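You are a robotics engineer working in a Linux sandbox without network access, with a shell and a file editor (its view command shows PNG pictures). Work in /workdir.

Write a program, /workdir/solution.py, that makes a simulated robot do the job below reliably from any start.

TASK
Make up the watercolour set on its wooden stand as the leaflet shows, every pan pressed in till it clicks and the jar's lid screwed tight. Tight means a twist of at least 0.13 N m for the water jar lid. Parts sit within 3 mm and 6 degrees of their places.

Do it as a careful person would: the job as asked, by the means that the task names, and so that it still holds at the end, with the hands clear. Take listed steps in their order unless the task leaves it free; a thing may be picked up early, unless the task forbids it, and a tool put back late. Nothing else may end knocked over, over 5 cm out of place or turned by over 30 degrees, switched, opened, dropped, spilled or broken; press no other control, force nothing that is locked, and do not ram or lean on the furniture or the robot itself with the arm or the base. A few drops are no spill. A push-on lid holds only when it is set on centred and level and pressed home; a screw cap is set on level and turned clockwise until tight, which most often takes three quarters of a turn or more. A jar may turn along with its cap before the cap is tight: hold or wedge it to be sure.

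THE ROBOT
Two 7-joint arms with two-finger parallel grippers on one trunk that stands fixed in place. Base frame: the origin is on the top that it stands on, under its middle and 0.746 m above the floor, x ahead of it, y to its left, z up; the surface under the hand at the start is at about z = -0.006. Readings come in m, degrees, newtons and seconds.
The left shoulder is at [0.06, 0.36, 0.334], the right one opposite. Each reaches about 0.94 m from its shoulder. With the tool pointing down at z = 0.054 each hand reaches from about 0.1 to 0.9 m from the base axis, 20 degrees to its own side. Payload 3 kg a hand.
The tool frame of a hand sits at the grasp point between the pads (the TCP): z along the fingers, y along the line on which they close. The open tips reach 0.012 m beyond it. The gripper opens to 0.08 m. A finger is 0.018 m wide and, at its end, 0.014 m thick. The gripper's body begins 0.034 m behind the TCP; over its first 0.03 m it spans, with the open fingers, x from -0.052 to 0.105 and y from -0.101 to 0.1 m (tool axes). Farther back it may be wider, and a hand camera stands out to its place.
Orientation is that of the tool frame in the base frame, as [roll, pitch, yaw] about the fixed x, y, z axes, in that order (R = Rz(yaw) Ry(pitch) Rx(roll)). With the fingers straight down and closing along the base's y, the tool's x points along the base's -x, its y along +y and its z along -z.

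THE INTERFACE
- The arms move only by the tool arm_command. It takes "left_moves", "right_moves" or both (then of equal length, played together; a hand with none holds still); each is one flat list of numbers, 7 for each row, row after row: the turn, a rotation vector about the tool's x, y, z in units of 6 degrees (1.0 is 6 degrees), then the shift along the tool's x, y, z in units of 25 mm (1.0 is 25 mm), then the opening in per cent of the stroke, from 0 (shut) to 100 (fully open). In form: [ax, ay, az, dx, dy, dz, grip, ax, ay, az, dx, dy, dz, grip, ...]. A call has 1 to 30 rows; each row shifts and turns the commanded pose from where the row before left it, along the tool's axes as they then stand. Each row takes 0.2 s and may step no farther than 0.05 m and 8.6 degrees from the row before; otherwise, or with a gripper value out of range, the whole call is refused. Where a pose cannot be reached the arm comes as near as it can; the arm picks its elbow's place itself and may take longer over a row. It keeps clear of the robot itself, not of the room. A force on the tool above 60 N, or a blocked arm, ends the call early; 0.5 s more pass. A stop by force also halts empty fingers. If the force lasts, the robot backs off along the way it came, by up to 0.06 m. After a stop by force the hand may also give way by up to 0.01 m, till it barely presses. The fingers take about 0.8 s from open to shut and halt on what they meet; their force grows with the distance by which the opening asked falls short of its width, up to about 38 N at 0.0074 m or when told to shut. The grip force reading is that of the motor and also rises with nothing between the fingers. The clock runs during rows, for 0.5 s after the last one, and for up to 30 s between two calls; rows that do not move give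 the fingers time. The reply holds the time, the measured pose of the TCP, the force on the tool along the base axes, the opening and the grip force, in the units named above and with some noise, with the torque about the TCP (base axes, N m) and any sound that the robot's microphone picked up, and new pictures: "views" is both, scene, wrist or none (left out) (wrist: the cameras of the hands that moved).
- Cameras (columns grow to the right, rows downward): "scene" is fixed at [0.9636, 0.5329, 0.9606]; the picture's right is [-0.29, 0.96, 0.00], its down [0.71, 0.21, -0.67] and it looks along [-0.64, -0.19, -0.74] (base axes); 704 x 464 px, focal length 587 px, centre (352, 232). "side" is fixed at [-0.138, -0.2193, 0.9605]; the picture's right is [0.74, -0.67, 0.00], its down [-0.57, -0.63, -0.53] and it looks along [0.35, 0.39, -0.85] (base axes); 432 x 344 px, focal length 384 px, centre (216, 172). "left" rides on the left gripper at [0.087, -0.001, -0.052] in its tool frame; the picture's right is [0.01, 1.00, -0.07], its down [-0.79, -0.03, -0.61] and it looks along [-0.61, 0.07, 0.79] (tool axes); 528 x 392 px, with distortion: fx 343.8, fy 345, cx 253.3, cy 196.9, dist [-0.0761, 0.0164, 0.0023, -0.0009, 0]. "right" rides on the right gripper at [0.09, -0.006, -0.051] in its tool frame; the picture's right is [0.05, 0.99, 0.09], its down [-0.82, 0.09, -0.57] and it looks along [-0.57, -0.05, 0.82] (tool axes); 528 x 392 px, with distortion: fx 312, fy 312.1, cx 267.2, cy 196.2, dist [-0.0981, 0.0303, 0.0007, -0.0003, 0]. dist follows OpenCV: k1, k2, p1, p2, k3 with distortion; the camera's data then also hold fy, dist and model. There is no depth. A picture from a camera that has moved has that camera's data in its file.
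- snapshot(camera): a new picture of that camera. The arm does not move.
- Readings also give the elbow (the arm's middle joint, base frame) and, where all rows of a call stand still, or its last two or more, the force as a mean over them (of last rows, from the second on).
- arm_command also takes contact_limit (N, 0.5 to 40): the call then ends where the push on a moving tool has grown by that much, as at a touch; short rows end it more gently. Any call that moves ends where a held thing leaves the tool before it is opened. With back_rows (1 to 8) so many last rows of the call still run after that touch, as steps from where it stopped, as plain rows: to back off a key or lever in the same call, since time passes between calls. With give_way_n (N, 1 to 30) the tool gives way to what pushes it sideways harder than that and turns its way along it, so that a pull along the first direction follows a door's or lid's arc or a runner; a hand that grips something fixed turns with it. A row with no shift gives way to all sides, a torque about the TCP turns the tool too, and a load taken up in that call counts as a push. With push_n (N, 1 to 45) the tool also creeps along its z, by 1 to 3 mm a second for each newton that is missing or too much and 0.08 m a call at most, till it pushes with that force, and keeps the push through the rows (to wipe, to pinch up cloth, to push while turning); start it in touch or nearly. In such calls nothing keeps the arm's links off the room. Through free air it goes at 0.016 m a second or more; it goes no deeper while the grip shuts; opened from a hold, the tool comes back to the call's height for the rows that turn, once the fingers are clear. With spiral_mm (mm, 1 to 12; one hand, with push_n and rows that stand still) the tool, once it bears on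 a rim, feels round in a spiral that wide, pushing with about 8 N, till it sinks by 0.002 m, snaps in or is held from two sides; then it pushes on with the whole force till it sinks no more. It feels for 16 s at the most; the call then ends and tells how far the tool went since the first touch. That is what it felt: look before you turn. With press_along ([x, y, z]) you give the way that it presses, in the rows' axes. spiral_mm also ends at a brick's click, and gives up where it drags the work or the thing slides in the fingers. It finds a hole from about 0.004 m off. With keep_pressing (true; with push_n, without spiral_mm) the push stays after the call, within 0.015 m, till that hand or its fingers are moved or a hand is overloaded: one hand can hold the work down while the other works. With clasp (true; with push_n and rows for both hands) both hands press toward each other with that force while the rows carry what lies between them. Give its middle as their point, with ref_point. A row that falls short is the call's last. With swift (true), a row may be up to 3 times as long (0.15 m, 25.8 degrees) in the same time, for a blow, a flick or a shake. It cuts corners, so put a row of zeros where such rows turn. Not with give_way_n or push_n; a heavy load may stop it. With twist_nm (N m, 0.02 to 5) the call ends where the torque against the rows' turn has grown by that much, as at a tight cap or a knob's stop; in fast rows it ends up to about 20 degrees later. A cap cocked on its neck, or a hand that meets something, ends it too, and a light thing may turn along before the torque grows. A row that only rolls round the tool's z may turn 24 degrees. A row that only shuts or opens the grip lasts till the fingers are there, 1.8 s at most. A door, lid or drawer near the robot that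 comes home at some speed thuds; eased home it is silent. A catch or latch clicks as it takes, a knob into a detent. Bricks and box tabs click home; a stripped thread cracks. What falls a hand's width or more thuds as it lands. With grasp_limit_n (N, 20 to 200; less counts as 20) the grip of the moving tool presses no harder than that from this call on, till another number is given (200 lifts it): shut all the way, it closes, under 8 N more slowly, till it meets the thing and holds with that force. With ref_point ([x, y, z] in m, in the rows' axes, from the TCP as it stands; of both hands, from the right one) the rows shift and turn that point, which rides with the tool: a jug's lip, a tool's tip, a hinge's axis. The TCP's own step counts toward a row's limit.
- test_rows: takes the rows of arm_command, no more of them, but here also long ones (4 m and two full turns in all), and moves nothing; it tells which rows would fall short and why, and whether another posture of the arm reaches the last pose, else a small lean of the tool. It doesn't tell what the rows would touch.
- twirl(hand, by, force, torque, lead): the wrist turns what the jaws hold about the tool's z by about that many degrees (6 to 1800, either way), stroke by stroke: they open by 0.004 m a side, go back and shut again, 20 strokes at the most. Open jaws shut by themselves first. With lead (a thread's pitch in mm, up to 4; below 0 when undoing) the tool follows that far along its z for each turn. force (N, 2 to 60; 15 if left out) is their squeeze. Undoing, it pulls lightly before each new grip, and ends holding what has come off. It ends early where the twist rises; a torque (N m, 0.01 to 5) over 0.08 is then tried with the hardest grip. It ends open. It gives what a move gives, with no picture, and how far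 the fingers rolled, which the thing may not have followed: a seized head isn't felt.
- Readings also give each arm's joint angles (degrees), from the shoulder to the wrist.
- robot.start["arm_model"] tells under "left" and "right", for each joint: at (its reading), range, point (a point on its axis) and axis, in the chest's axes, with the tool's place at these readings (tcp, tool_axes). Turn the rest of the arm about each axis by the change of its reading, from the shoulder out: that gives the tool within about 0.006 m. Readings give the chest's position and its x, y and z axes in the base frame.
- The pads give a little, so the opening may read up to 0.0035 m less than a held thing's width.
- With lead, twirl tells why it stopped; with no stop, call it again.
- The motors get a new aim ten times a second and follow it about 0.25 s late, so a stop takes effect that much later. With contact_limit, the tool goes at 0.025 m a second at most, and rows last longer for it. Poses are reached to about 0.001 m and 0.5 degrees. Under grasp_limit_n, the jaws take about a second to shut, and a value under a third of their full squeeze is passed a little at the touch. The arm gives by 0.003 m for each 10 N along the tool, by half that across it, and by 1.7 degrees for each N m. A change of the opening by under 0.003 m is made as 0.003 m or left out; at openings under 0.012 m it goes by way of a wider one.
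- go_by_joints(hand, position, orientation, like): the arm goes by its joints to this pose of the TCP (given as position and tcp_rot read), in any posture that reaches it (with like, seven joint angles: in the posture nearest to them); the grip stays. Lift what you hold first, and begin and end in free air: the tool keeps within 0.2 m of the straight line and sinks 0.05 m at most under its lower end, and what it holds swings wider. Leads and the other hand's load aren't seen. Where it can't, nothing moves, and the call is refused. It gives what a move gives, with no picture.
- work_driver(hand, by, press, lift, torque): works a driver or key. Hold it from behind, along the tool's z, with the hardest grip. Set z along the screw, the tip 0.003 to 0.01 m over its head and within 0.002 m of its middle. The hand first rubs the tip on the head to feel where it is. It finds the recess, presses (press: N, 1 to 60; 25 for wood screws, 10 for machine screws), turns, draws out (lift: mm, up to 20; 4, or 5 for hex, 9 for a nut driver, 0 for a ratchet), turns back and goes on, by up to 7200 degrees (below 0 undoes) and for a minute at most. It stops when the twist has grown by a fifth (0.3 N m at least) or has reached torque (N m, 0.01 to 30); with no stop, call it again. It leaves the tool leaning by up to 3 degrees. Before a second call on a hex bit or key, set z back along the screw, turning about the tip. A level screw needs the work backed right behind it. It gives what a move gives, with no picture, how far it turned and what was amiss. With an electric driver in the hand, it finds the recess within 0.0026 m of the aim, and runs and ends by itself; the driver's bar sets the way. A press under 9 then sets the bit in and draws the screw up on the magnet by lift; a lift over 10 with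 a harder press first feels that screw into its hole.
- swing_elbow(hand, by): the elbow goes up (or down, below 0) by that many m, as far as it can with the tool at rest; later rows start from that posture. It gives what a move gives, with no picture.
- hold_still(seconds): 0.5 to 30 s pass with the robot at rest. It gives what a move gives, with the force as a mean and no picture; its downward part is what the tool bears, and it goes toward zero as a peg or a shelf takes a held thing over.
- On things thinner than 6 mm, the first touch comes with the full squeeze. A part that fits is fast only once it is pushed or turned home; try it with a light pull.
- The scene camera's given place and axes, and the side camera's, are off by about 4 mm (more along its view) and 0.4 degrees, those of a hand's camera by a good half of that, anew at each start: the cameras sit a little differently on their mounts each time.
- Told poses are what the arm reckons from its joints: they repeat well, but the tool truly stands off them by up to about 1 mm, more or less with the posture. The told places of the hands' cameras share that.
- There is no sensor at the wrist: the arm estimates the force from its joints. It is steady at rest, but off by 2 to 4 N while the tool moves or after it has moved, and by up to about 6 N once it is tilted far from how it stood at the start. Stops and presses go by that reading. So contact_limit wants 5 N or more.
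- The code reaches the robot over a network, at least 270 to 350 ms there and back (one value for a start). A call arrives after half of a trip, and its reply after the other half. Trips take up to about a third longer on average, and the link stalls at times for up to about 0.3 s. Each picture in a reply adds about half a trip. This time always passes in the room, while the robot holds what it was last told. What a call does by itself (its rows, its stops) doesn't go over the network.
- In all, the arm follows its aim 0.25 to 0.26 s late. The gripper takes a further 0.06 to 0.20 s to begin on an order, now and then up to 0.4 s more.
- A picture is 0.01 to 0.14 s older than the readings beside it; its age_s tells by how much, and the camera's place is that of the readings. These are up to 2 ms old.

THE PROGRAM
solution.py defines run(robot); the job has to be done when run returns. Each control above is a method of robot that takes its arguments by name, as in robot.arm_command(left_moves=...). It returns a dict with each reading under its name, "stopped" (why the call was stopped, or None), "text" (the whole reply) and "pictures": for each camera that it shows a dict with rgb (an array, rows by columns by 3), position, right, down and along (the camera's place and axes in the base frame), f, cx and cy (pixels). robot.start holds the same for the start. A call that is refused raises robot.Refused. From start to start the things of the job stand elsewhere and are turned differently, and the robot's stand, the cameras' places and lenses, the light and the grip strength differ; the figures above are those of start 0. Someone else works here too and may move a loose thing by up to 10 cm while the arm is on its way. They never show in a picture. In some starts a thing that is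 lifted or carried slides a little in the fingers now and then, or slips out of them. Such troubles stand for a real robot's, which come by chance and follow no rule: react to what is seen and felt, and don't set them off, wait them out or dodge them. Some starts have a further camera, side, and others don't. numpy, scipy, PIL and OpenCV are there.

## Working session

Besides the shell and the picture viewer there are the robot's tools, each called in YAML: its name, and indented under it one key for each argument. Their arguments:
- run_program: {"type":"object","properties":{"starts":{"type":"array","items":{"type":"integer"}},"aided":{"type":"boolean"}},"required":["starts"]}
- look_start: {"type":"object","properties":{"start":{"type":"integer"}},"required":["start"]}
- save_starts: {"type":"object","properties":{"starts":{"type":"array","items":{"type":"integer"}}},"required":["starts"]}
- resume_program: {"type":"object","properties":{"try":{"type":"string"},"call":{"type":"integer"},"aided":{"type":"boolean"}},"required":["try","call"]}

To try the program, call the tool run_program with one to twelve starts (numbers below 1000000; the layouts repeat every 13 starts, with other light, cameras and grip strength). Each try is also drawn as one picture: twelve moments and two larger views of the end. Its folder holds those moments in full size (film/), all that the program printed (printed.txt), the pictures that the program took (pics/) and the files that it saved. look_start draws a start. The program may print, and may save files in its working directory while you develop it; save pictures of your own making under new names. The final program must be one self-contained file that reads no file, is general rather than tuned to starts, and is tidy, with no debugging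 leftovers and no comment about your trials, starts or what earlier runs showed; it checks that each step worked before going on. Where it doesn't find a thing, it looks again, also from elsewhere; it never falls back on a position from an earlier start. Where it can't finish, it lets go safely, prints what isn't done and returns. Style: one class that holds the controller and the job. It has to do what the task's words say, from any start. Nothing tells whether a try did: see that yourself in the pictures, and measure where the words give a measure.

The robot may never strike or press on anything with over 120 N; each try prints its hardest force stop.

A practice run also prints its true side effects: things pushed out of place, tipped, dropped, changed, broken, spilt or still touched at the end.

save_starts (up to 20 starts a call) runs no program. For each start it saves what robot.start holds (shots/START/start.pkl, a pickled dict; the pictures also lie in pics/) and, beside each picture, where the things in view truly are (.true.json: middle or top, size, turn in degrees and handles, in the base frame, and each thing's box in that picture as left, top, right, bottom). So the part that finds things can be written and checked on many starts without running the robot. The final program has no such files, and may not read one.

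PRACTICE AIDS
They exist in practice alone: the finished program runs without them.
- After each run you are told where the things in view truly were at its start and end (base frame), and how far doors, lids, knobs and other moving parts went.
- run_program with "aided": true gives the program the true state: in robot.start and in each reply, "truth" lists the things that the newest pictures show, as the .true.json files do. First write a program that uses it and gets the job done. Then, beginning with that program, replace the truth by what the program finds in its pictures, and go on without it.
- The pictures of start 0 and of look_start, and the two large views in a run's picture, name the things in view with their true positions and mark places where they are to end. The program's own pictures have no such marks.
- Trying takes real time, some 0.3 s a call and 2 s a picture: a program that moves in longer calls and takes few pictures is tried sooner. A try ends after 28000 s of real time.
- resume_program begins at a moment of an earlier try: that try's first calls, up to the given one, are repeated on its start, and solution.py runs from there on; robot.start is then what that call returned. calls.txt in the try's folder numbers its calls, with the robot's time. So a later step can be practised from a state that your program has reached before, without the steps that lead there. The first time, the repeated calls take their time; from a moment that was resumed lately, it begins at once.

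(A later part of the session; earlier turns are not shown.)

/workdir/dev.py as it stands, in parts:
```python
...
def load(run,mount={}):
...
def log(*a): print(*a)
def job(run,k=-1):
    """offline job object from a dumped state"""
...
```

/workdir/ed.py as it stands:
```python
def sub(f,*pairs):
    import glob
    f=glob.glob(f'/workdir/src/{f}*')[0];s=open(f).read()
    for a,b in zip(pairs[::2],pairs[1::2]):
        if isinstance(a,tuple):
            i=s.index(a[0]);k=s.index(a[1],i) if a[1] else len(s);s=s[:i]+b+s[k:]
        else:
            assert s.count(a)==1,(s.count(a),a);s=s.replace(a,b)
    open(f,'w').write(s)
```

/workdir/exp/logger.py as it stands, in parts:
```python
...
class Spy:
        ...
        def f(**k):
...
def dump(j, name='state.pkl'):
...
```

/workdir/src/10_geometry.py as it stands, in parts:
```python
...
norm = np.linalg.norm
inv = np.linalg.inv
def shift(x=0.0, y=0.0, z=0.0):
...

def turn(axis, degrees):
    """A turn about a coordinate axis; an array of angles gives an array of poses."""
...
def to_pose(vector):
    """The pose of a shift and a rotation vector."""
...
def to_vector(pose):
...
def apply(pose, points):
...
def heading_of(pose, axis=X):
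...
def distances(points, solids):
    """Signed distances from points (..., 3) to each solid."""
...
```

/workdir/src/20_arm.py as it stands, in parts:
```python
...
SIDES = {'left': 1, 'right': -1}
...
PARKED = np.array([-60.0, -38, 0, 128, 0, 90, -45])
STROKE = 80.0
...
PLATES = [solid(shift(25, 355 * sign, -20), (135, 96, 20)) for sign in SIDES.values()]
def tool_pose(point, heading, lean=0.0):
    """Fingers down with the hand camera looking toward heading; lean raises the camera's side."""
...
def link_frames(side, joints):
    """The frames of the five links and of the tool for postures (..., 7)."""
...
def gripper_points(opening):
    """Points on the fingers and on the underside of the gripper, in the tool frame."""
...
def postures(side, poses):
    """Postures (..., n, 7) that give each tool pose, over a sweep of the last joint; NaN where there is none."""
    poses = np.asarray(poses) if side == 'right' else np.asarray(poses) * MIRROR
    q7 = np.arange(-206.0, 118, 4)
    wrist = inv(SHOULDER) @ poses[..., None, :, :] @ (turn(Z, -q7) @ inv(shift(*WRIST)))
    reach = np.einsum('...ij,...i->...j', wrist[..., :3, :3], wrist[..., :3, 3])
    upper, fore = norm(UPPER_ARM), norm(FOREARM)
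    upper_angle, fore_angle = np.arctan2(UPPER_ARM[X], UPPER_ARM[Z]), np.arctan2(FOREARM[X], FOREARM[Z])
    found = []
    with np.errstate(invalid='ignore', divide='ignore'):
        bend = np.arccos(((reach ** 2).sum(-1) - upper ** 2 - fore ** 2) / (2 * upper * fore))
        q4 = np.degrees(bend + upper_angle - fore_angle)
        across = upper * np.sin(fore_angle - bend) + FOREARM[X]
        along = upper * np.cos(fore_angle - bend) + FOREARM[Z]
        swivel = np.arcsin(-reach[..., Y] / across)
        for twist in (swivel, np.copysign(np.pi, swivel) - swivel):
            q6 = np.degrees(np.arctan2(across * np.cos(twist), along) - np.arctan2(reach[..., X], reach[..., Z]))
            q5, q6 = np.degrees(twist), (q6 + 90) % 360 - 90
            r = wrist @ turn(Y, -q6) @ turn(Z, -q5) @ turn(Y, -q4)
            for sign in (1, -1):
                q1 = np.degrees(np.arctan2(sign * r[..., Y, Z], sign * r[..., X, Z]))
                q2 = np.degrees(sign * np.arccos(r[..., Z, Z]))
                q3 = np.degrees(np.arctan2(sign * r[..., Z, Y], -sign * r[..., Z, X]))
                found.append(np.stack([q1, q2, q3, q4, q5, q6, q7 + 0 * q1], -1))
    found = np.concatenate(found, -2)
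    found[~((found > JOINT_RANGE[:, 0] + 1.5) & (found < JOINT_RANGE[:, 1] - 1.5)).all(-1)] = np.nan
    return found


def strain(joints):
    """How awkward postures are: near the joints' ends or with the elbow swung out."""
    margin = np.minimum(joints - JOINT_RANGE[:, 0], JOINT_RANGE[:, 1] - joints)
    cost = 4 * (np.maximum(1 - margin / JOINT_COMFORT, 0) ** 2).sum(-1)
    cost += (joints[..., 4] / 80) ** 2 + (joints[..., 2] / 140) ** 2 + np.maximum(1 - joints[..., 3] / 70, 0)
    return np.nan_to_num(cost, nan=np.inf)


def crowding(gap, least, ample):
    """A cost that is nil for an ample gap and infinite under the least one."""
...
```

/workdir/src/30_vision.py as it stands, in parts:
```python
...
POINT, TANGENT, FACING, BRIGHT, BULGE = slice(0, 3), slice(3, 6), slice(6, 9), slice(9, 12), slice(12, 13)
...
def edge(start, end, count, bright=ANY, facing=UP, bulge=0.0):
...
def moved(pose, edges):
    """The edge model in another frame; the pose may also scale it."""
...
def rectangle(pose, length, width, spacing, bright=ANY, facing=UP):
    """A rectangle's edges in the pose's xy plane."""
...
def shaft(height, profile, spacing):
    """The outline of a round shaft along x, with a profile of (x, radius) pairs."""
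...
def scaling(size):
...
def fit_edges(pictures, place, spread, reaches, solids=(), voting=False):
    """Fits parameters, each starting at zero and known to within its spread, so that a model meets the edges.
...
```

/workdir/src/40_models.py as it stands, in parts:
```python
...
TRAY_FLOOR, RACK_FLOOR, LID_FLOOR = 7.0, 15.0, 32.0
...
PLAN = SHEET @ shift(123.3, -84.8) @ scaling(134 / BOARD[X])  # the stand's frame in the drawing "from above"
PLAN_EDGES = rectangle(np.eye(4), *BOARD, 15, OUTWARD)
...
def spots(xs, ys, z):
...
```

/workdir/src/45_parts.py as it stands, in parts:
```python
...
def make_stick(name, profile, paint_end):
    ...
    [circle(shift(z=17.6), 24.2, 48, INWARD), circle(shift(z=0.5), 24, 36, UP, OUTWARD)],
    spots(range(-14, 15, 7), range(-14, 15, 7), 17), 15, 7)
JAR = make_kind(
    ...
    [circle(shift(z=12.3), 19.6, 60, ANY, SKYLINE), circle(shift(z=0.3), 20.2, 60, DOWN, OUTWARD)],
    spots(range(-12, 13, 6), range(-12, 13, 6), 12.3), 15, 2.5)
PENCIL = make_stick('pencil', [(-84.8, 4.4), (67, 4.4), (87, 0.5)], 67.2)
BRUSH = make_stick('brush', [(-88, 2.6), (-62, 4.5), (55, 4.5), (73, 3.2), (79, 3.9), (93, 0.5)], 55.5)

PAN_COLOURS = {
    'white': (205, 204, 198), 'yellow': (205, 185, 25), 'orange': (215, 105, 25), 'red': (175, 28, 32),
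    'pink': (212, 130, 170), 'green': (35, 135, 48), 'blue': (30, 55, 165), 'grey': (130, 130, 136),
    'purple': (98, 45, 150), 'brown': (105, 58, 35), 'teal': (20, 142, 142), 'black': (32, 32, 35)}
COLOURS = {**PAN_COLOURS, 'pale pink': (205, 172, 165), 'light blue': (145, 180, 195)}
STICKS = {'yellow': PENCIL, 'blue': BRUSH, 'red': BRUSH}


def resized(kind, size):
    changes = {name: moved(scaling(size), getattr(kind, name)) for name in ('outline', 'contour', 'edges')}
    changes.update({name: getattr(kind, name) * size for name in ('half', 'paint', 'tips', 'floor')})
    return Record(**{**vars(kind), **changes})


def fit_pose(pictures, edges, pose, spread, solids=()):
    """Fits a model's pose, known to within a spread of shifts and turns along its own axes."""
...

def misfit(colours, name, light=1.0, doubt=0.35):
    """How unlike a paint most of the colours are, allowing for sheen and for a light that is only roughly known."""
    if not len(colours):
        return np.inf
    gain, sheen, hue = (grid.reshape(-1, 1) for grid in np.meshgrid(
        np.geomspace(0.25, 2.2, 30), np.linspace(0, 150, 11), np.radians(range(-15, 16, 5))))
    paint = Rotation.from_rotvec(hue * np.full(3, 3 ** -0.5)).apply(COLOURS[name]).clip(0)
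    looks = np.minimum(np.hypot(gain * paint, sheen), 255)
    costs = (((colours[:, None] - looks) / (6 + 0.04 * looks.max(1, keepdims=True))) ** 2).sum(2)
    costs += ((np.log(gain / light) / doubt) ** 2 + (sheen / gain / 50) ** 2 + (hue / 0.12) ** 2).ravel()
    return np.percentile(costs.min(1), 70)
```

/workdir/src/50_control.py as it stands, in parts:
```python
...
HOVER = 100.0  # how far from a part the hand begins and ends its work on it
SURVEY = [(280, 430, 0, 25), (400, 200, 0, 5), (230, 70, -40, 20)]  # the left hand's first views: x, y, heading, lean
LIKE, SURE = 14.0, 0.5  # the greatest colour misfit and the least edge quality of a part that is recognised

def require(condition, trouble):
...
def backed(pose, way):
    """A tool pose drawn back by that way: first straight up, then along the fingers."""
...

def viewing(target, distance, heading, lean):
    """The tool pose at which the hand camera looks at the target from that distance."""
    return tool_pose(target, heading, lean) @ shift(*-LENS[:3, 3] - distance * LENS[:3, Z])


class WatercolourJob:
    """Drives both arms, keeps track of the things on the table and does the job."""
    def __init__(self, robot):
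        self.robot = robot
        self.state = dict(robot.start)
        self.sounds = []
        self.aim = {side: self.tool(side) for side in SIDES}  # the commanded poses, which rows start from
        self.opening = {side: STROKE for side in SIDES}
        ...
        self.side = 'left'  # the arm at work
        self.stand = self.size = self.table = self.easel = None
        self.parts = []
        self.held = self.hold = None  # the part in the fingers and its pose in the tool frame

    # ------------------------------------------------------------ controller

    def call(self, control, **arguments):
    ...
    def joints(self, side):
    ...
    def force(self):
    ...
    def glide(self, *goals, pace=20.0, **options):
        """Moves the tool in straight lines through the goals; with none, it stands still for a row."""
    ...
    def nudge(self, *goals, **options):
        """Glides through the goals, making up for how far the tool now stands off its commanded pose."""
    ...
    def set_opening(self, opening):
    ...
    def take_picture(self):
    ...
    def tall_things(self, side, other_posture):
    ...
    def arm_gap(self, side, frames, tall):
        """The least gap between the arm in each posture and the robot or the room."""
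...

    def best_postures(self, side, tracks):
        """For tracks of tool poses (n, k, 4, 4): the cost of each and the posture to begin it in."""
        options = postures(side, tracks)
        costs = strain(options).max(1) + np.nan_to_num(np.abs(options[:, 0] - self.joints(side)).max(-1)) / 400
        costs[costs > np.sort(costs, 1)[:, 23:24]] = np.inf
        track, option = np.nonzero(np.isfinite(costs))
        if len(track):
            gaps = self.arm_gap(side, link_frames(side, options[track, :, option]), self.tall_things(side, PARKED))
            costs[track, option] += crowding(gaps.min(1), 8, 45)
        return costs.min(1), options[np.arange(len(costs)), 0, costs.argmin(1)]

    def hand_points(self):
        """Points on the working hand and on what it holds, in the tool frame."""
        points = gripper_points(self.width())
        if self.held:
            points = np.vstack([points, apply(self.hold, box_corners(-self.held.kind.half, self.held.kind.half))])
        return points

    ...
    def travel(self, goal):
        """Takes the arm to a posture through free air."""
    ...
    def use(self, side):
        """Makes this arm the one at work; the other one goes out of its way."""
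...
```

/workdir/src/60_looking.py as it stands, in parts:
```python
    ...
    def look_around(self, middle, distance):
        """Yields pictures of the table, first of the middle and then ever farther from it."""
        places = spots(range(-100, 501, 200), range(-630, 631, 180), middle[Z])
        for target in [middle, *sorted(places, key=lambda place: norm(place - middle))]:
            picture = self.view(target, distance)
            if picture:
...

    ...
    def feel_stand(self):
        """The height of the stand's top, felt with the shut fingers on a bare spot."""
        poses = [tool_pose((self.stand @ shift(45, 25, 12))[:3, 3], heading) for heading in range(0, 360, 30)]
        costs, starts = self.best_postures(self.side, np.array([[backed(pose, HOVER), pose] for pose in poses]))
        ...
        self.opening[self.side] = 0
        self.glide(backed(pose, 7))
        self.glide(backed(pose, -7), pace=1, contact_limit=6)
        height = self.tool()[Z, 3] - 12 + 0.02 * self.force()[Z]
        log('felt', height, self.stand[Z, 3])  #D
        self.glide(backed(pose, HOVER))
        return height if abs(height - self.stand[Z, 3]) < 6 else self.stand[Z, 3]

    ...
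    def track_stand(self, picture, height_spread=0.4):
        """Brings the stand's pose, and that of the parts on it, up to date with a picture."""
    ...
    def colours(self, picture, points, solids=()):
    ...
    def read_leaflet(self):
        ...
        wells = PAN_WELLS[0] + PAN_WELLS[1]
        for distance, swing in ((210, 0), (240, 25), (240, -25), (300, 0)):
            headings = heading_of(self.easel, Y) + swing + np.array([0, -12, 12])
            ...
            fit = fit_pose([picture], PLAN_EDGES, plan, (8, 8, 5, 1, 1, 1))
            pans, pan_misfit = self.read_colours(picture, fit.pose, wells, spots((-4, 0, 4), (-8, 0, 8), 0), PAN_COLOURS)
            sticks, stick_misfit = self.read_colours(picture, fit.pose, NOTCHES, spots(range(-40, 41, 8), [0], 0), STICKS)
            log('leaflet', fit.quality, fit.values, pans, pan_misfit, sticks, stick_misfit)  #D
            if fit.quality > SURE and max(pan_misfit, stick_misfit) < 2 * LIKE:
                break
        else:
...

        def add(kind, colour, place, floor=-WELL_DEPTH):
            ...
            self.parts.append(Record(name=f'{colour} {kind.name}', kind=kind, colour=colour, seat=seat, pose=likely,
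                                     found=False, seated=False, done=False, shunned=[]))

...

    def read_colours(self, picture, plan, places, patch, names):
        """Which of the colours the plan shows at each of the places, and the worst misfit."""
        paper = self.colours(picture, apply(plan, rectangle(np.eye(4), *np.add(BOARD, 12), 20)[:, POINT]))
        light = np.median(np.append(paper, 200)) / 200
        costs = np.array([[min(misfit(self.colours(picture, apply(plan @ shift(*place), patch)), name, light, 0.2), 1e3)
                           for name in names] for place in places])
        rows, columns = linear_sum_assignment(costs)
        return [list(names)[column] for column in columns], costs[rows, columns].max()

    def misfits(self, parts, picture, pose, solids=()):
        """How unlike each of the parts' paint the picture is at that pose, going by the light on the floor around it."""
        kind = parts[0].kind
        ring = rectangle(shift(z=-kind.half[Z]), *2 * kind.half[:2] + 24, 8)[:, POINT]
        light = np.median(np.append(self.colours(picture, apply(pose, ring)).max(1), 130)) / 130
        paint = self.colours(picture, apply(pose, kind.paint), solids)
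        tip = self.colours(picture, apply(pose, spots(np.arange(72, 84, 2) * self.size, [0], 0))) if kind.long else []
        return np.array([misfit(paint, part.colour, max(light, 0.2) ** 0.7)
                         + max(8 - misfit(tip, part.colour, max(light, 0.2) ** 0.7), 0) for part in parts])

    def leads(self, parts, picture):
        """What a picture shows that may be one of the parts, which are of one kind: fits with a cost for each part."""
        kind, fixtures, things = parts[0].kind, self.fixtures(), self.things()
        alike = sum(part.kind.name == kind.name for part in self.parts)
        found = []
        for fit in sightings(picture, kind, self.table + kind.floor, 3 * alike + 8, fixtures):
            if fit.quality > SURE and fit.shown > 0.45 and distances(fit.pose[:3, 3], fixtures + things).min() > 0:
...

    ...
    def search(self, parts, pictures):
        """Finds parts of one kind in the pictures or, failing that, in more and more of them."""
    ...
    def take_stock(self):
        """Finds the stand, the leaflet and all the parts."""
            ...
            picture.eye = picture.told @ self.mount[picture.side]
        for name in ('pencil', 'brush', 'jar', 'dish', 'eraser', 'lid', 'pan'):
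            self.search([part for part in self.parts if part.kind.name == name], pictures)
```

View /workdir/v/a.png

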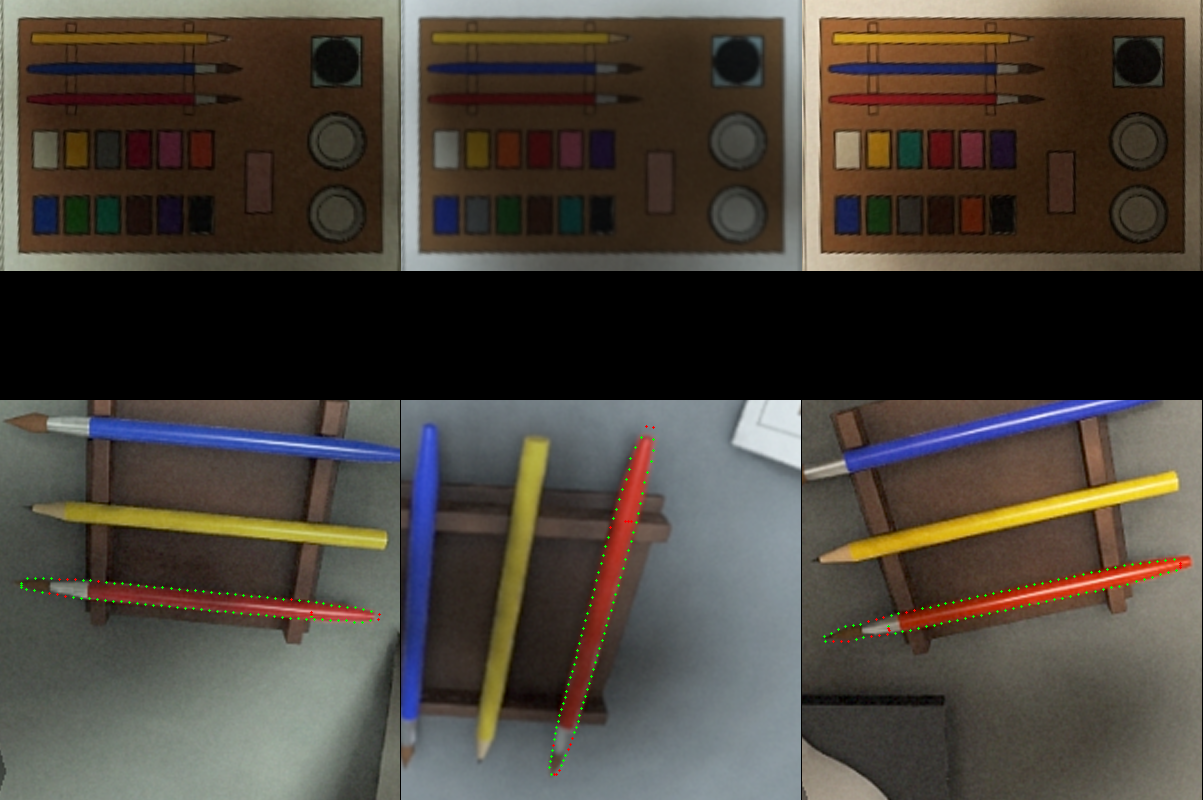

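```bash
cd /workdir && cat >> dev.py <<'E'
def pic_before(r,P,key,which=0):
    n=open(f'/workdir/runs/{r}/log.txt').readlines()
    k=[i for i,l in enumerate(n) if key in l][which];k=int([l for l in n[:k] if l.startswith('  #') and 'wrist' in l][-1].split()[0][1:]);return [p for p in P if p.n==k][0]
E
cat > t5.py <<'E'
from dev import *
j=job('009_start7');side=j.side
pose=tool_pose((j.stand @ shift(45, 25, 12))[:3, 3], 30);print(pose[:3,3])
o=postures(side,np.array([backed(pose,100),pose]));c=strain(o).max(0)
for k in np.argsort(c)[:30:4]:
    print(c[k].round(2),o[0,k].round(),o[1,k].round(),j.arm_gap(side,link_frames(side,o[:,k]),j.tall_things(side,PARKED)),link_frames(side,o[1,k])[2][:3,3].round())
prof={};cols={}
for r in('009_start10','009_start12','009_start21','009_start4','009_start6','009_start11','008_start3'):
    j=job(r);P=load(r,j.mount)
    p=pic_before(r,P,'leaflet');f=fit_pose([p],PLAN_EDGES,j.easel@PLAN,(8,8,5,1,1,1))
    for q in j.parts:
        if q.kind.name=='pan':
            u,v=q.seat[:2,3]/j.size
            wood=np.median(j.colours(p,apply(f.pose@shift(u,v),spots((-6,0,6),(-23,23),0))),0)
            cols.setdefault(q.colour,[]).append(np.median(j.colours(p,apply(f.pose@shift(u,v),spots((-4,0,4),(-6,0,6),0))),0)/wood.mean()*100)
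    p=pic_before(r,P,'found red brush')
    for q in j.parts:
        if q.kind.name=='brush':
            pose=q.pose if np.cos(np.radians(heading_of(q.pose)+110))>0 else q.pose@turn(Z,180)
            pose=shift(z=j.table+19.5*j.size-pose[2,3])@pose
            d0=np.array([2.6,-62,4.5,73,3.2,79,3.6,92,55.5])
            def m(d):
                pr=[(-88,d[0]),(d[1],d[2]),(55,d[2]),(d[3],d[4]),(d[5],d[6]),(d[7],.5),(120,.5)]
                return moved(scaling(j.size),np.vstack([shaft(0,pr,2)[:176],edge((d[8],-2,4.1),(d[8],2,4.1),9),edge((-88,-1,2),(-88,1,2),9)]))
            g=fit_edges([p],lambda v,p:moved(inv(p.eye)@pose@to_pose(v),m(d0+v[6:])),[4,3,.01,0,0,1,.5,5,.3,2,.6,2,.6,3,2],(6,4,2,2))
            prof.setdefault(q.colour,[]).append(np.r_[d0+g.values[6:],g.quality])
for k,v in prof.items():print(k,np.median(v,0),np.std(v,0))
for k,v in cols.items():print(k,np.median(v,0).round(),np.std(v,0).round(),(205*(np.median(v,0)/np.median(cols['white']))**.7).round(),COLOURS[k])
E
python t5.py
```

```text
[ 327.66 -210.31   20.14]
1.81 [-84.  63.  92. 166. -81.  64.  50.] [ 10.  18.   4. 162. -66.   1.  50.] [15.56 60.  ] [ 231. -325.  610.]
2.17 [145.  41. -98. 167.  68.  45. -46.] [ 42.  17.   2. 163.  59.  -1. -46.] [60. 60.] [ 187. -244.  612.]
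2.78 [-100.   22.  116.  170.  -46.   28.   30.] [ 26.  16.  -7. 166. -41.  -3.  30.] [32.89 60.  ] [ 216. -296.  614.]
3.75 [-117.   15.  138.  172.  -28.   22.   18.] [ 28.  16.  -6. 168. -25.  -4.  18.] [60. 60.] [ 210. -288.  615.]
7.4 [ -21.   18.   59.  143.  149.  -31. -146.] [  20.   27.   17.  141.  150.  -15. -146.] [60. 60.] [ 254. -266.  579.]
11.47 [  65.   14.  -41.  142. -161.  -29. -202.] [  35.   27.  -10.  139. -162.  -15. -202.] [60. 60.] [ 246. -248.  578.]
inf [nan nan nan nan nan nan nan] [nan nan nan nan nan nan nan] [nan nan] [nan nan nan]
inf [nan nan nan nan nan nan nan] [-109.  -37.  127.  151.  -99.  -29.   94.] [nan 60.] [ 198. -164.  556.]
blue [  2.6  -62.     4.5   73.     3.2   79.     3.6   92.    53.89   0.95] [0.   0.   0.   0.   0.   0.   0.   0.   0.84 0.06]
red [  2.6  -62.     4.5   73.     3.2   79.     3.6   92.    53.64   0.95] [0.   0.   0.   0.   0.   0.   0.   0.   1.68 0.02]
yellow [201. 141.  29.] [ 8.  7. 11.] [214. 167.  55.] (205, 185, 25)
orange [203.  74.  34.] [17.  5. 13.] [215. 106.  62.] (215, 105, 25)
white [201. 189. 171.] [6. 8. 9.] [214. 205. 191.] (205, 204, 198)
grey [91. 87. 83.] [3. 3. 5.] [123. 119. 115.] (130, 130, 136)
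red [151.  27.  39.] [12.  5. 11.] [175.  53.  68.] (175, 28, 32)
pink [203.  87. 117.] [13.  5. 10.] [215. 119. 146.] (212, 130, 170)
blue [ 32.  48. 127.] [ 3.  3. 10.] [ 59.  78. 155.] (30, 55, 165)
green [35. 83. 30.] [5. 4. 5.] [ 63. 116.  57.] (35, 135, 48)
teal [ 28. 105.  93.] [ 4.  6. 11.] [ 54. 136. 125.] (20, 142, 142)
brown [78. 38. 30.] [4. 3. 6.] [110.  67.  57.] (105, 58, 35)
purple [ 68.  38. 100.] [4. 2. 6.] [100.  67. 131.] (98, 45, 150)
black [28. 25. 23.] [4. 3. 4.] [54. 50. 47.] (32, 32, 35)
```

```bash
cd /workdir && python - <<'E'
from ed import sub
sub('20',"    cost += (joints[..., 4] / 80) ** 2 + (joints[..., 2] / 140) ** 2 + np.maximum(1 - joints[..., 3] / 70, 0)\n",
"""    cost += (joints[..., 4] / 80) ** 2 + (joints[..., 2] / 90) ** 2 + np.maximum(1 - joints[..., 3] / 70, 0)
    cost += 4 * np.sin(np.radians(joints[..., 1:3])).prod(-1) ** 2
""","q7 = np.arange(-206.0, 118, 4)","q7 = np.arange(-206.0, 118, 3)")
sub('45',"BRUSH = make_stick('brush', [(-88, 2.6), (-62, 4.5), (55, 4.5), (73, 3.2), (79, 3.9), (93, 0.5)], 55.5)\n",
"""WASH_BRUSH = make_stick('wash brush', [(-88, 2.6), (-62, 4.5), (55, 4.5), (74, 3.5), (81, 4.4), (95, 0.5)], 54.5)
ROUND_BRUSH = make_stick('round brush', [(-88, 2.6), (-62, 4.4), (55, 4.4), (72, 2.5), (78, 2.9), (89, 0.5)], 54.5)
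""",("PAN_COLOURS = {","def resized"),'''COLOURS = {
    'white': (205, 204, 198), 'yellow': (205, 182, 25), 'orange': (215, 105, 30), 'red': (175, 28, 34),
    'pink': (212, 135, 175), 'green': (35, 135, 45), 'blue': (30, 55, 165), 'grey': (130, 130, 134),
    'purple': (98, 45, 150), 'brown': (105, 56, 36), 'teal': (20, 142, 140), 'black': (32, 32, 35),
    'pale pink': (205, 165, 155), 'light blue': (140, 175, 190)}
PRINTED = {  # the pans' colours on the leaflet, against a brightness of 100 for the wood around them
    'white': (201, 189, 171), 'yellow': (201, 141, 29), 'orange': (203, 74, 34), 'red': (151, 27, 39),
    'pink': (203, 87, 117), 'green': (35, 83, 30), 'blue': (32, 48, 127), 'grey': (91, 87, 83),
    'purple': (68, 38, 100), 'brown': (78, 38, 30), 'teal': (28, 105, 93), 'black': (28, 25, 23)}
STICKS = {'yellow': PENCIL, 'blue': WASH_BRUSH, 'red': ROUND_BRUSH}


''',"def misfit(colours, name, light=1.0, doubt=0.35):","def misfit(colours, paint, light, doubt):",
"    paint = Rotation.from_rotvec(hue * np.full(3, 3 ** -0.5)).apply(COLOURS[name]).clip(0)\n    looks = np.minimum(np.hypot(gain * paint, sheen), 255)",
"    tints = Rotation.from_rotvec(hue * np.full(3, 3 ** -0.5)).apply(paint).clip(0)\n    looks = np.minimum(np.hypot(gain * tints, sheen), 255)",
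"17), 15, 7)","17), 18, 7)","12.3), 15, 2.5)","12.3), 18, 2.5)")
sub('50',("    def best_postures","    def hand_points"),'''    def best_postures(self, side, tracks):
        """For tracks of tool poses (n, k, 4, 4): the cost of each and the posture to begin it in."""
        options = postures(side, tracks)
        options = np.take_along_axis(options, np.argsort(strain(options))[..., :24, None], -2)
        costs = strain(options)
        valid = np.isfinite(costs)
        if valid.any():
            costs[valid] += crowding(self.arm_gap(side, link_frames(side, options[valid]), self.tall_things(side, PARKED)), 8, 45)
        total = costs[:, -1]
        for k in range(tracks.shape[1] - 2, -1, -1):
            steps = np.nan_to_num(np.abs(options[:, k, :, None] - options[:, k + 1, None]).max(-1))
            total = np.maximum(costs[:, k], (total[:, None] + (steps / 45) ** 2).min(-1))
        total = total + 0.2 * costs[:, 0] + np.nan_to_num(np.abs(options[:, 0] - self.joints(side)).max(-1)) / 400
        return total.min(1), options[np.arange(len(total)), 0, total.argmin(1)]

''',"        self.parts = []\n","""        self.parts = []
        self.bare_spots = []  # where parts have lain, and others can be set down
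        self.balked = []  # the hands and tool poses with which something went wrong
""")
sub('60',("    def read_colours","    def leads"),'''    def read_colours(self, picture, plan, places, patch, names):
        """Which of the colours the plan shows at each of the places, and the worst misfit."""
        costs = []
        for place in places:
            beside = spots(patch[:, X], np.multiply((-1, 1), patch[:, Y].max() + 13), 0)
            paint, wood = (self.colours(picture, apply(plan @ shift(*place), points)) for points in (patch, beside))
            light = np.median(np.append(wood.mean(1), 100)) / 100
            costs.append([min(misfit(paint / max(light, 0.05), PRINTED[name], 1, 0.2), 1e3) for name in names])
        rows, columns = linear_sum_assignment(costs)
        return [list(names)[column] for column in columns], np.array(costs)[rows, columns].max()

    def misfits(self, parts, picture, pose, solids=()):
        """How unlike each of the parts' paint the picture is at that pose, going by the light on the floor around it."""
        kind = parts[0].kind
        ring = rectangle(shift(z=-kind.half[Z]), *2 * kind.half[:2] + 24, 8)[:, POINT]
        light = max(np.median(np.append(self.colours(picture, apply(pose, ring)).max(1), 130)) / 130, 0.2) ** 0.7
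        paint = self.colours(picture, apply(pose, kind.paint), solids)
        costs = np.array([misfit(paint, COLOURS[part.colour], light, 0.35) for part in parts])
        if kind.long:
            butt, neck = (self.colours(picture, apply(pose, spots(np.arange(69, 75) * self.size, [0], 0) * sign), solids)
                          for sign in (-1, 1))
            costs += 10 * (saturation(neck) > 0.8 * saturation(paint)) + 10 * (saturation(butt) < 0.7 * saturation(paint))
        return costs

''',"(-8, 0, 8), 0), PAN_COLOURS)","(-9, 0, 9), 0), PRINTED)","max(pan_misfit, stick_misfit) < 2 * LIKE","max(pan_misfit, stick_misfit) < LIKE",
"((210, 0), (240, 25), (240, -25), (300, 0))","((240, 0), (240, 25), (240, -25), (310, 0))",
"('pencil', 'brush', 'jar'","('pencil', 'wash brush', 'round brush', 'jar'",", done=False, shunned=[]))",", done=False))",
("        poses = [tool_pose((self.stand @ shift(45, 25, 12))","        self.glide(backed(pose, 7))"),'''        try:
            pose = self.hover_over(self.stand @ shift(45, 25), range(0, 360, 30), (0, 12, -12, 24), 0)
        except RuntimeError:
            return self.stand[Z, 3]
''',"        height = self.tool()[Z, 3] - 12 + 0.02 * self.force()[Z]\n","        height = apply(self.tool(), gripper_points(0))[:, Z].min()\n",
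"        self.glide(backed(pose, HOVER))\n        return height","        self.withdraw(pose)\n        return height")
open('src/45_parts.py','a').write('''def saturation(colours):
    return np.median(np.ptp(colours, axis=1) / (colours.max(1) + 10)) if len(colours) else np.nan


''')
sub('50',"def viewing(",'''def tips_at(height, heading, lean):
    """The tool pose that has the fingertips over the origin, reaching down to that height."""
    pose = tool_pose((0, 0, 0), heading, lean) @ shift(z=-8)
    return shift(z=height - apply(pose, spots((-9, 9), [0], 12))[:, Z].min()) @ pose


def width_in(kind, grip):
    """How wide a part is between the fingers."""
    return 2 * (kind.half[X] if kind.round else np.abs(grip[:3, Y]) @ kind.half)


def viewing(''',"LIKE, SURE = 14.0, 0.5","LEANS = (0, 12, -12, 24, -24, 36, 48, 60)\nLIKE, SURE = 16.0, 0.5")
E
cat > src/70_planning.py <<'E'
    # ------------------------------------------------------------ planning

    def efforts(self, side, tools, openings, part=None):
        """The cost of bringing the fingers to each of the tool poses, and the posture to hover in before it."""
        tracks = np.stack([backed(tools, way) for way in (HOVER, 60, 20, 0)], 1)
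        costs = 5 * (1 + tools[:, Z, Z])
        things, fixtures = self.things(part) + PLATES, self.fixtures()
        for i, (track, opening) in enumerate(zip(tracks, openings)):
            points = gripper_points(opening)
            margins, points = 4 * (points[:, Z] < -30), apply(track, points)
            costs[i] += crowding((points[..., Z] - margins).min() - self.table, -2, 0)
            costs[i] += crowding((distances(points, things) - margins[:, None]).min((0, 1)), -1, 5).sum()
            costs[i] += crowding(distances(points, fixtures).min(), 2, 25)
            costs[i] += 2 * sum(hand == side and norm(to_vector(inv(pose) @ track[-1])) < 20 for hand, pose in self.balked)
        starts, clear = np.zeros((len(tools), 7)), np.isfinite(costs)
        if clear.any():
            more, starts[clear] = self.best_postures(side, tracks[clear][:, [0, 2, 3]])
            costs[clear] += more
        return costs, starts

    def hover_over(self, place, headings, leans, opening, part=None, sides=None):
        """Takes a hand over a place and returns the tool pose that has its fingertips there."""
        tools = np.array([place @ tips_at(0, heading, lean) for lean in leans for heading in headings])
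        options = [(cost + 1.5 * (side != self.side), side, tool, start) for side in sides or [self.side]
                   for tool, cost, start in zip(tools, *self.efforts(side, tools, [opening] * len(tools), part))]
        cost, side, tool, start = min(options, key=lambda option: option[0])
        require(np.isfinite(cost), 'no hand gets there')
        self.balked.append((side, tool))
        self.use(side)
        self.travel(start)
        self.balked.pop()
        self.opening[side] = opening
        return tool

    def grips_at(self, part, pose):
        """The ways to hold the part at a pose, with their costs."""
        kind = part.kind
        keys = [(heading, lean) for lean in LEANS for heading in range(0, 360, 180 if kind.long else min(kind.symmetry, 90))]
        grips = np.array([tips_at(kind.tips - kind.half[Z], *key) for key in keys])
        openings = [width_in(kind, grip) + LET_GO for grip in grips]
        return [Record(cost=cost, side=side, heading=heading, lean=lean, grip=grip, posture=start) for side in SIDES
                for (heading, lean), grip, cost, start in zip(keys, grips, *self.efforts(side, pose @ grips, openings, part))
                if np.isfinite(cost)]

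    def best_move(self, kind, takes, puts):
        """The cheapest pair of a grip to take a part with and one to put it down with that are the same hold on it."""
        moves = [Record(cost=take.cost + put.cost + 0.7 * (take.side != self.side), take=take, put=put, spot=None)
                 for take in takes for put in puts
                 if (take.side, take.lean) == (put.side, put.lean) and (take.heading - put.heading) % kind.symmetry == 0]
        return min(moves, key=lambda move: move.cost, default=Record(cost=np.inf))

    def plan(self, part):
        """The next move for a part: to its seat or, where no one grip does for that, to a spot on the way."""
        kind = part.kind
        takes, puts = self.grips_at(part, part.pose), self.grips_at(part, self.stand @ part.seat)
        best = self.best_move(kind, takes, puts)
        shape = moved(turn(Z, heading_of(self.stand)), kind.outline)[:, POINT] * [1, 1, 0]
        for spot in [(self.stand @ shift(65 * self.size, 25 * self.size))[:3, 3]] + self.bare_spots:
            if best.cost > 4 + min(take.cost for take in takes + [best]) + min(put.cost for put in puts + [best]) \
                    and distances(spot + shape + (0, 0, 7), self.things(part) + self.fixtures()).min() > 5:
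                pose = shift(*spot) @ shift(z=kind.half[Z]) @ turn(Z, heading_of(self.stand))
                there = self.grips_at(part, pose)
                move = self.best_move(kind, takes, there)
                move.cost, move.spot = move.cost + self.best_move(kind, there, puts).cost + 2, pose
                best = min(best, move, key=lambda option: option.cost)
        require(np.isfinite(best.cost), f'no hand can bring the {part.name} to its place')
        log('PLAN', part.name, best.take.side, best.take.heading, best.put.heading, best.take.lean, best.take.cost, best.put.cost, None if best.spot is None else best.spot[:3, 3], best.take.posture.round(), best.put.posture.round())  #D
        return best

E
cat > src/80_work.py <<'E'
    # ------------------------------------------------------------ handling

    def track(self, part, pictures, spread):
        """Brings a part's pose up to date with close pictures, and tells whether it is still about where it was."""
        solids = self.things(part)[1:] + self.fixtures()
        fit = fit_pose(pictures, part.kind.edges, part.pose, (spread, spread, 1.5, 0, 0, spread), solids)
        last = fit_pose(pictures[-1:], part.kind.edges, fit.pose, (0.3, 0.3, 0, 0, 0, 0), solids)
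        unlike = min(self.misfits([part], picture, fit.pose, solids)[0] for picture in pictures)
        part.found = last.quality > 0.7 * SURE and fit.shown > 0.25 and unlike < LIKE
        log('  track', part.name, part.found, 'q', fit.quality, last.quality, 'shown', fit.shown, 'col', unlike, fit.values, fit.pose[:3, 3])  #D
        if part.found:
            part.pose = fit.pose
        return part.found

    def track_hold(self, picture):
        """Finds how the part sits in the fingers."""
        middle = shift(*self.hold[:3, 3])
        edges = moved(inv(middle) @ self.hold, self.held.kind.edges)
        firm, slid = (fit_pose([picture], edges, picture.tool @ middle, spread)
                      for spread in ((1, 0.5, 0, 0, 0, 0.3), (3, 0.5, 3, 0.3, 6, 0.3)))
        fit = slid if slid.quality > firm.quality + 0.12 else firm
        log('  hold', fit is slid, firm.quality, firm.values, slid.quality, slid.values)  #D
        self.hold = inv(picture.tool) @ fit.pose @ inv(middle) @ self.hold
        self.held.pose = picture.tool @ self.hold

    def arrive(self, *goals, **options):
        self.nudge(*goals, **options)
        require(norm(to_vector(inv(self.tool()) @ goals[-1])) < 3.5, 'the hand does not get there')

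    def withdraw(self, tool):
        """Draws the hand back from its work at that tool pose."""
        self.glide(*(backed(tool, way) for way in (20, HOVER) if way == HOVER or self.tool()[Z, 3] < tool[Z, 3] + way))

    def check_held(self):
        require(self.width() > 4, f'the {self.held.name} slipped out of the fingers')

    def take(self, part, move):
        """Looks at the part from close by, grips it and lifts it."""
        part.pose = part.pose @ turn(Z, move.take.heading - move.put.heading)
        grip = move.put.grip
        width = width_in(part.kind, grip)
        self.use(move.take.side)
        self.travel(move.take.posture)
        self.work = part.pose @ grip
        self.opening[self.side] = min(width + 12, STROKE)
        pictures = [self.take_picture()]
        require(self.track(part, pictures, 4), f'the {part.name} is no longer there')
        self.arrive(backed(part.pose @ grip, 20))
        pictures.append(self.take_picture())
        require(self.track(part, pictures, 2), f'the {part.name} is no longer there')
        self.work = part.pose @ grip
        for slack in (12, 8, LET_GO):
            self.opening[self.side] = min(width + slack, STROKE)
            if distances(apply(self.work, gripper_points(width + slack)), self.things(part)[1:] + self.fixtures()).min() > 1:
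                break
        self.arrive(self.work, pace=4, contact_limit=9)
        self.set_opening(0)
        require(-4 < self.width() - width < 2, f'the {part.name} is not squarely in the fingers')
        self.hold = inv(self.tool()) @ part.pose
        askew = to_vector(self.hold @ grip)
        self.hold = shift(*self.hold[:3, 3] * [1, 0, 1]) @ turn(Y, askew[4]) @ inv(shift(*-grip[:3, 3]) @ grip)
        self.held, part.seated = part, False
        log('  gripped', self.width() - width, askew)  #D
        self.withdraw(self.work)
        self.work = None
        self.check_held()

    def put(self, part, move):
        """Carries the part over its place, lines it up by sight, lowers it and lets go."""
        def goal():
            return (self.stand @ part.seat if move.spot is None else move.spot) @ inv(self.hold)

        def look():
            picture = self.take_picture()
            self.check_held()
            self.track_hold(picture)
            if move.spot is None:
                self.track_stand(picture)
            self.work = goal()

        self.travel(move.put.posture)
        look()
        self.arrive(backed(goal(), HOVER), backed(goal(), 20))
        look()
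        self.sounds.clear()
        for aside in ((0, 0), (0.8, 0), (-0.8, 0), (0, 0.7), (0, -0.7), (1.6, 0), (-1.6, 0)):
            self.arrive(backed(goal(), 8) @ shift(*aside))
            look()
            aim = goal() @ shift(*aside)
            self.nudge(backed(aim, 7), backed(aim, -1), pace=1.2, contact_limit=7)
            self.check_held()
            miss = to_vector(inv(goal()) @ self.tool())
            log('  INSERT', part.name, aside, miss, self.force())  #D
            if self.tool()[Z, 3] - goal()[Z, 3] < 3 or move.spot is not None:
                break
            self.glide(backed(goal(), 12))
        else:
            raise RuntimeError(f'the {part.name} does not go into its place')
        self.let_go()
        part.seated = move.spot is None

    def let_go(self):
        """Eases off and opens the fingers just clear of what they hold."""
        self.held.pose = self.tool() @ self.hold
        self.glide(shift(z=self.tool()[Z, 3] - self.aim[self.side][Z, 3]) @ self.aim[self.side])
        self.set_opening(self.width() + LET_GO + 1)
        self.held = None

    def leave(self, part):
        """Draws the hand back from a part, and tells from pictures on the way whether that sits in its place."""
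        self.glide(backed(self.work, 20), pace=8)
        self.opening[self.side] = 60
        pictures = [self.take_picture()]
        self.withdraw(self.work)
        self.work = None
        pictures.append(self.take_picture())
        self.track_stand(pictures[-1])
        return self.check_seat(part, pictures)

    def check_seat(self, part, pictures):
        found = self.track(part, pictures, 2)
        off = to_vector(inv(self.stand @ part.seat) @ part.pose)
        half = part.kind.symmetry / 2
        twist = 0 if part.kind.round else (off[5] + half) % (2 * half) - half
        part.seated = found and norm(off[:2]) < 2.5 and abs(off[Z]) < 2.7 and abs(twist) < 4
        log('  SEAT', part.name, part.seated, off)  #D
        return part.seated

    def heard_click(self):
        return any('snap' in sound or 'click' in sound for sound in self.sounds)

    def press(self, part):
        """Presses a pan home with the shut fingers, harder and harder until it clicks."""
        top = self.stand @ part.seat @ shift(z=part.kind.half[Z] + 1)
        if self.work is not None and self.work[Z, Z] < -0.97:
            self.glide(backed(self.work, 15), pace=8)
            self.work = top @ tips_at(0, heading_of(inv(top) @ self.work) + 180, np.degrees(np.arcsin(self.work[Z, X])))
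        else:
            if self.work is not None:
                self.withdraw(self.work)
            self.work = self.hover_over(top, range(0, 360, 90), (0, 12, -12), 0, part, SIDES)
        self.set_opening(0)
        self.arrive(backed(self.work, 4))
        self.nudge(backed(self.work, -4), pace=2)
        for _ in range(10):
            if self.heard_click() or abs(self.force()[Z]) > PRESS - 3:
                break
            deeper = min((PRESS - abs(self.force()[Z])) / 3.3, 4)
            self.glide(shift(*0.1 * self.force()[:2], -deeper) @ self.aim[self.side], pace=2)
        log('  PRESSED', part.name, self.heard_click(), self.force(), to_vector(inv(self.work) @ self.tool()))  #D
        self.glide(backed(self.work, 2), pace=5)

    def tighten(self, part):
        """Screws the lid down on the jar, which its square well keeps from turning."""
        kind = part.kind
        if self.work is not None:
            self.leave(part)
        self.work = self.hover_over(part.pose @ shift(z=kind.tips - kind.half[Z]), range(0, 360, 30), [0],
                                    2 * kind.half[X] + 10, part, SIDES)
        self.arrive(backed(self.work, 20))
        self.take_picture()  #D
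        self.arrive(self.work, pace=4, contact_limit=9)
        reply = self.call('twirl', hand=self.side, by=720, force=20, torque=TIGHT, lead=3)
        log(reply['text'])  #D
        self.aim[self.side] = self.tool()
        self.opening[self.side] = self.width()

    def recover(self):
        """Gets the hand free and clear after a mishap; what it still holds goes back down first."""
        if self.held and self.width() <= 4:
            self.held.pose, self.held.found, self.held = self.tool(), False, None
        if self.held:
            self.nudge(shift(z=self.table - self.tool()[Z, 3]) @ self.tool(), pace=3, contact_limit=7)
            self.work = self.tool()
            self.held.found = False
            self.let_go()
        elif self.work is not None:
            self.set_opening(max(self.opening[self.side], self.width() + LET_GO + 1))
        if self.work is not None:
            self.withdraw(self.work)
        self.work = None

    def install(self, part):
        """Brings a part to its place and makes it fast there, trying again after each mishap."""
        for _ in range(6):
            dump(self)  #D
            move = None
            try:
                if not part.found:
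                    self.search([part], [])
                if not part.seated:
                    move = self.plan(part)
                    self.take(part, move)
                    self.put(part, move)
                if part.seated and part.kind.name == 'pan':
                    self.press(part)
                if part.seated and part.kind.name == 'lid':
                    self.tighten(part)
                if self.leave(part):
                    part.done = True
                    return
            except RuntimeError as trouble:
                log('TROUBLE', trouble)  #D
                if move:
                    self.balked.append((self.side, (self.stand @ part.seat if self.held else part.pose) @ move.put.grip))
                self.recover()
        raise RuntimeError(f'the {part.name} could not be fitted')

    def run(self):
        self.take_stock()
        for part in self.parts:
            self.install(part)


E
python - <<'E'
from ed import sub
sub('50',"LEANS = (0,","LET_GO = 3.5  # how much wider than a part the fingers open beside its neighbours\nPRESS, TIGHT = 52.0, 0.2  # the hardest press on a pan in N, and the twist for the lid in N m\nLEANS = (0,",
"        self.held = self.hold = None","        self.work = None  # the tool pose at which the hand is at work, for as long as it is down among the things\n        self.held = self.hold = None")
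open('src/60_looking.py','a').write('')
sub('60',"if part.kind.name == name], pictures)\n","""if part.kind.name == name], pictures)
        tray = np.median([part.pose[:2, 3] for part in self.parts if part.kind.name == 'pan'], 0)
        self.bare_spots = [np.r_[part.pose[:2, 3], self.table] for part in self.parts if not part.kind.floor]
        self.bare_spots.append(np.r_[tray, self.table + TRAY_FLOOR * self.size])
""","        places = spots(range(-100, 501, 200), range(-630, 631, 180), middle[Z])\n","        middle, places = middle * [1, 1, 0], spots(range(-100, 501, 200), range(-630, 631, 180), 0)\n")
E
cat > exp/full.py <<'E'
def run(robot):
    j = WatercolourJob(Spy(robot))
    try: j.run()
    except Exception: log(traceback.format_exc())
    dump(j)
E
cat > t6.py <<'E'
from dev import *
import sys,time
for r in sys.argv[1:]:
    j=job(r,0);j.balked=[];print('==',r)
    tray = np.median([part.pose[:2, 3] for part in j.parts if part.kind.name == 'pan'], 0)
    j.bare_spots=[np.r_[p.pose[:2,3],j.table] for p in j.parts if not p.kind.floor]+[np.r_[tray,j.table+7]]
    for k,p in enumerate(j.parts):
        p.pose[2,3]=j.table+p.kind.floor+p.kind.half[2]
        if p.kind.round:p.kind.symmetry=18
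        for _ in range(3):
            if 2<k<11:break
            t=time.time()
            try:m=j.plan(p)
            except RuntimeError as e: print(e,len(j.grips_at(p,p.pose)),len(j.grips_at(p,j.stand@p.seat)));break
            j.side=m.take.side
            if time.time()-t>4:print('   slow',time.time()-t)
            if m.spot is None:break
            p.pose=m.spot
        p.pose=j.stand@p.seat
E
python t6.py 009_start21 009_start12 | python -c "
import sys,re
for l in sys.stdin: print(re.sub(r'(\.\d)\d+',r'\1',l).replace('.  ',' ').replace('. ',' '),end='')"
```

```text
== 009_start21
PLAN yellow pan left 270 90 24 1.4 1.8 None [ 30 -1 -48 157 -41 37 -38.] [ 10 -5 11 160 -11 47 -14.]
PLAN purple pan left 270 90 24 0.8 2.9 None [ 13 18 -19 131 -22 45 -44.] [ 29 -9 11 164 -1 48 -5.]
PLAN white pan left 0 180 24 0.7 2.0 None [-15  4 -6 150  7 50  7.] [ 15 -6 -18 162 20 44 25.]
PLAN black pan left 270 90 24 1.1 0.6 [225.8  155.2  15.0] [  7  6 -25 149 -36 37 -44.] [ 66 -4 -17 158  1 50  4.]
PLAN black pan right 180 180 36 1.3 10.9 None [59 44 8 86 7 85 19.] [ 65 75 15 31  2 108 28.]
PLAN pale pink eraser right 90 270 -12 1.8 1.6 None [  76   3  -3 153  13  35 -155.] [ 57 22 17 126  9 27 -71.]
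PLAN white dish right 306 126 36 5.1 2.5 None [ 57 16 14 137 38 50 34.] [ 51 27 18 121 37 49 49.]
PLAN white dish right 162 234 -12 2.5 1.3 None [  76  19  15 129   6  40 -137.] [ 52 12 23 146  1 12 -26.]
no hand can bring the light blue jar to its place 0 51
PLAN yellow pencil left 180 180 12 0.4 0.7 None [ 77 18 -4 130 23 35 67.] [  9 -8 16 164 27 32 46.]
PLAN blue brush left 180 180 12 0.4 3.2 None [ 73 13  0 138 23 32 67.] [  6 -12 17 167 29 32 43.]
PLAN red brush left 180 180 24 0.8 3.1 None [ 62 25  7 119 31 44 58.] [ 11 -9  1 165 31 42 31.]
no hand can bring the black lid to its place 0 59
== 009_start12
PLAN yellow pan right 270 270 0 0.2 1.2 None [  68  27   4 115  -3  38 -122.] [  40  10  13 142  -5  28 -122.]
PLAN purple pan right 90 90 12 0.8 1.4 None [66 67 -2 42 11 79 46.] [ 38  3  3 149 13 38 31.]
PLAN white pan right 180 180 0 0.1 1.1 None [ 63 27  1 115 -1 38 -41.] [ 61 12 -5 138  2 30 -35.]
PLAN black pan right 180 180 0 1.8 1.2 None [ 59 34 17 104 -14 44 -23.] [ 50 -7  1 165  0 22 -38.]
PLAN pale pink eraser left 90 270 -12 1.5 1.4 None [ 42 46 34 95 -24 38 -35.] [  47  23  12 119   8  45 -128.]
PLAN white dish left 144 234 -24 2.7 1.5 None [ 53 31 25 121 19 14 -65.] [  57  42   9  85   5  74 -155.]
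PLAN white dish left 108 234 -24 8.0 1.7 None [ 31 74 64 78 -44 57 -65.] [  53  49   9  74   3  80 -158.]
PLAN light blue jar right 180 180 36 1.6 1.3 [ 376.0 -152.4   35.6] [-18 -2 -32 158  7 59  7.] [ 47 12  1 135 -25 64 -23.]
PLAN light blue jar right 180 90 0 0.2 0.3 None [ 45 -7 -13 160 -3 27 -53.] [ 24 -5 -1 159 -0 26 25.]
no hand can bring the yellow pencil to its place 21 0
PLAN blue brush left 0 0 -12 0.8 4.4 None [ 57 55 15 70 -10 46 -20.] [ 18 13 27 141  9 20 -56.]
PLAN red brush right 180 180 0 0.5 1.5 None [-20 -3 16 160  2 23 85.] [ 51  7 -6 144  1 29 -44.]
PLAN black lid right 270 90 24 1.0 2.9 None [ -2 -4 -18 162  1 46  4.] [ 25  7 -6 136 10 60 13.]
```

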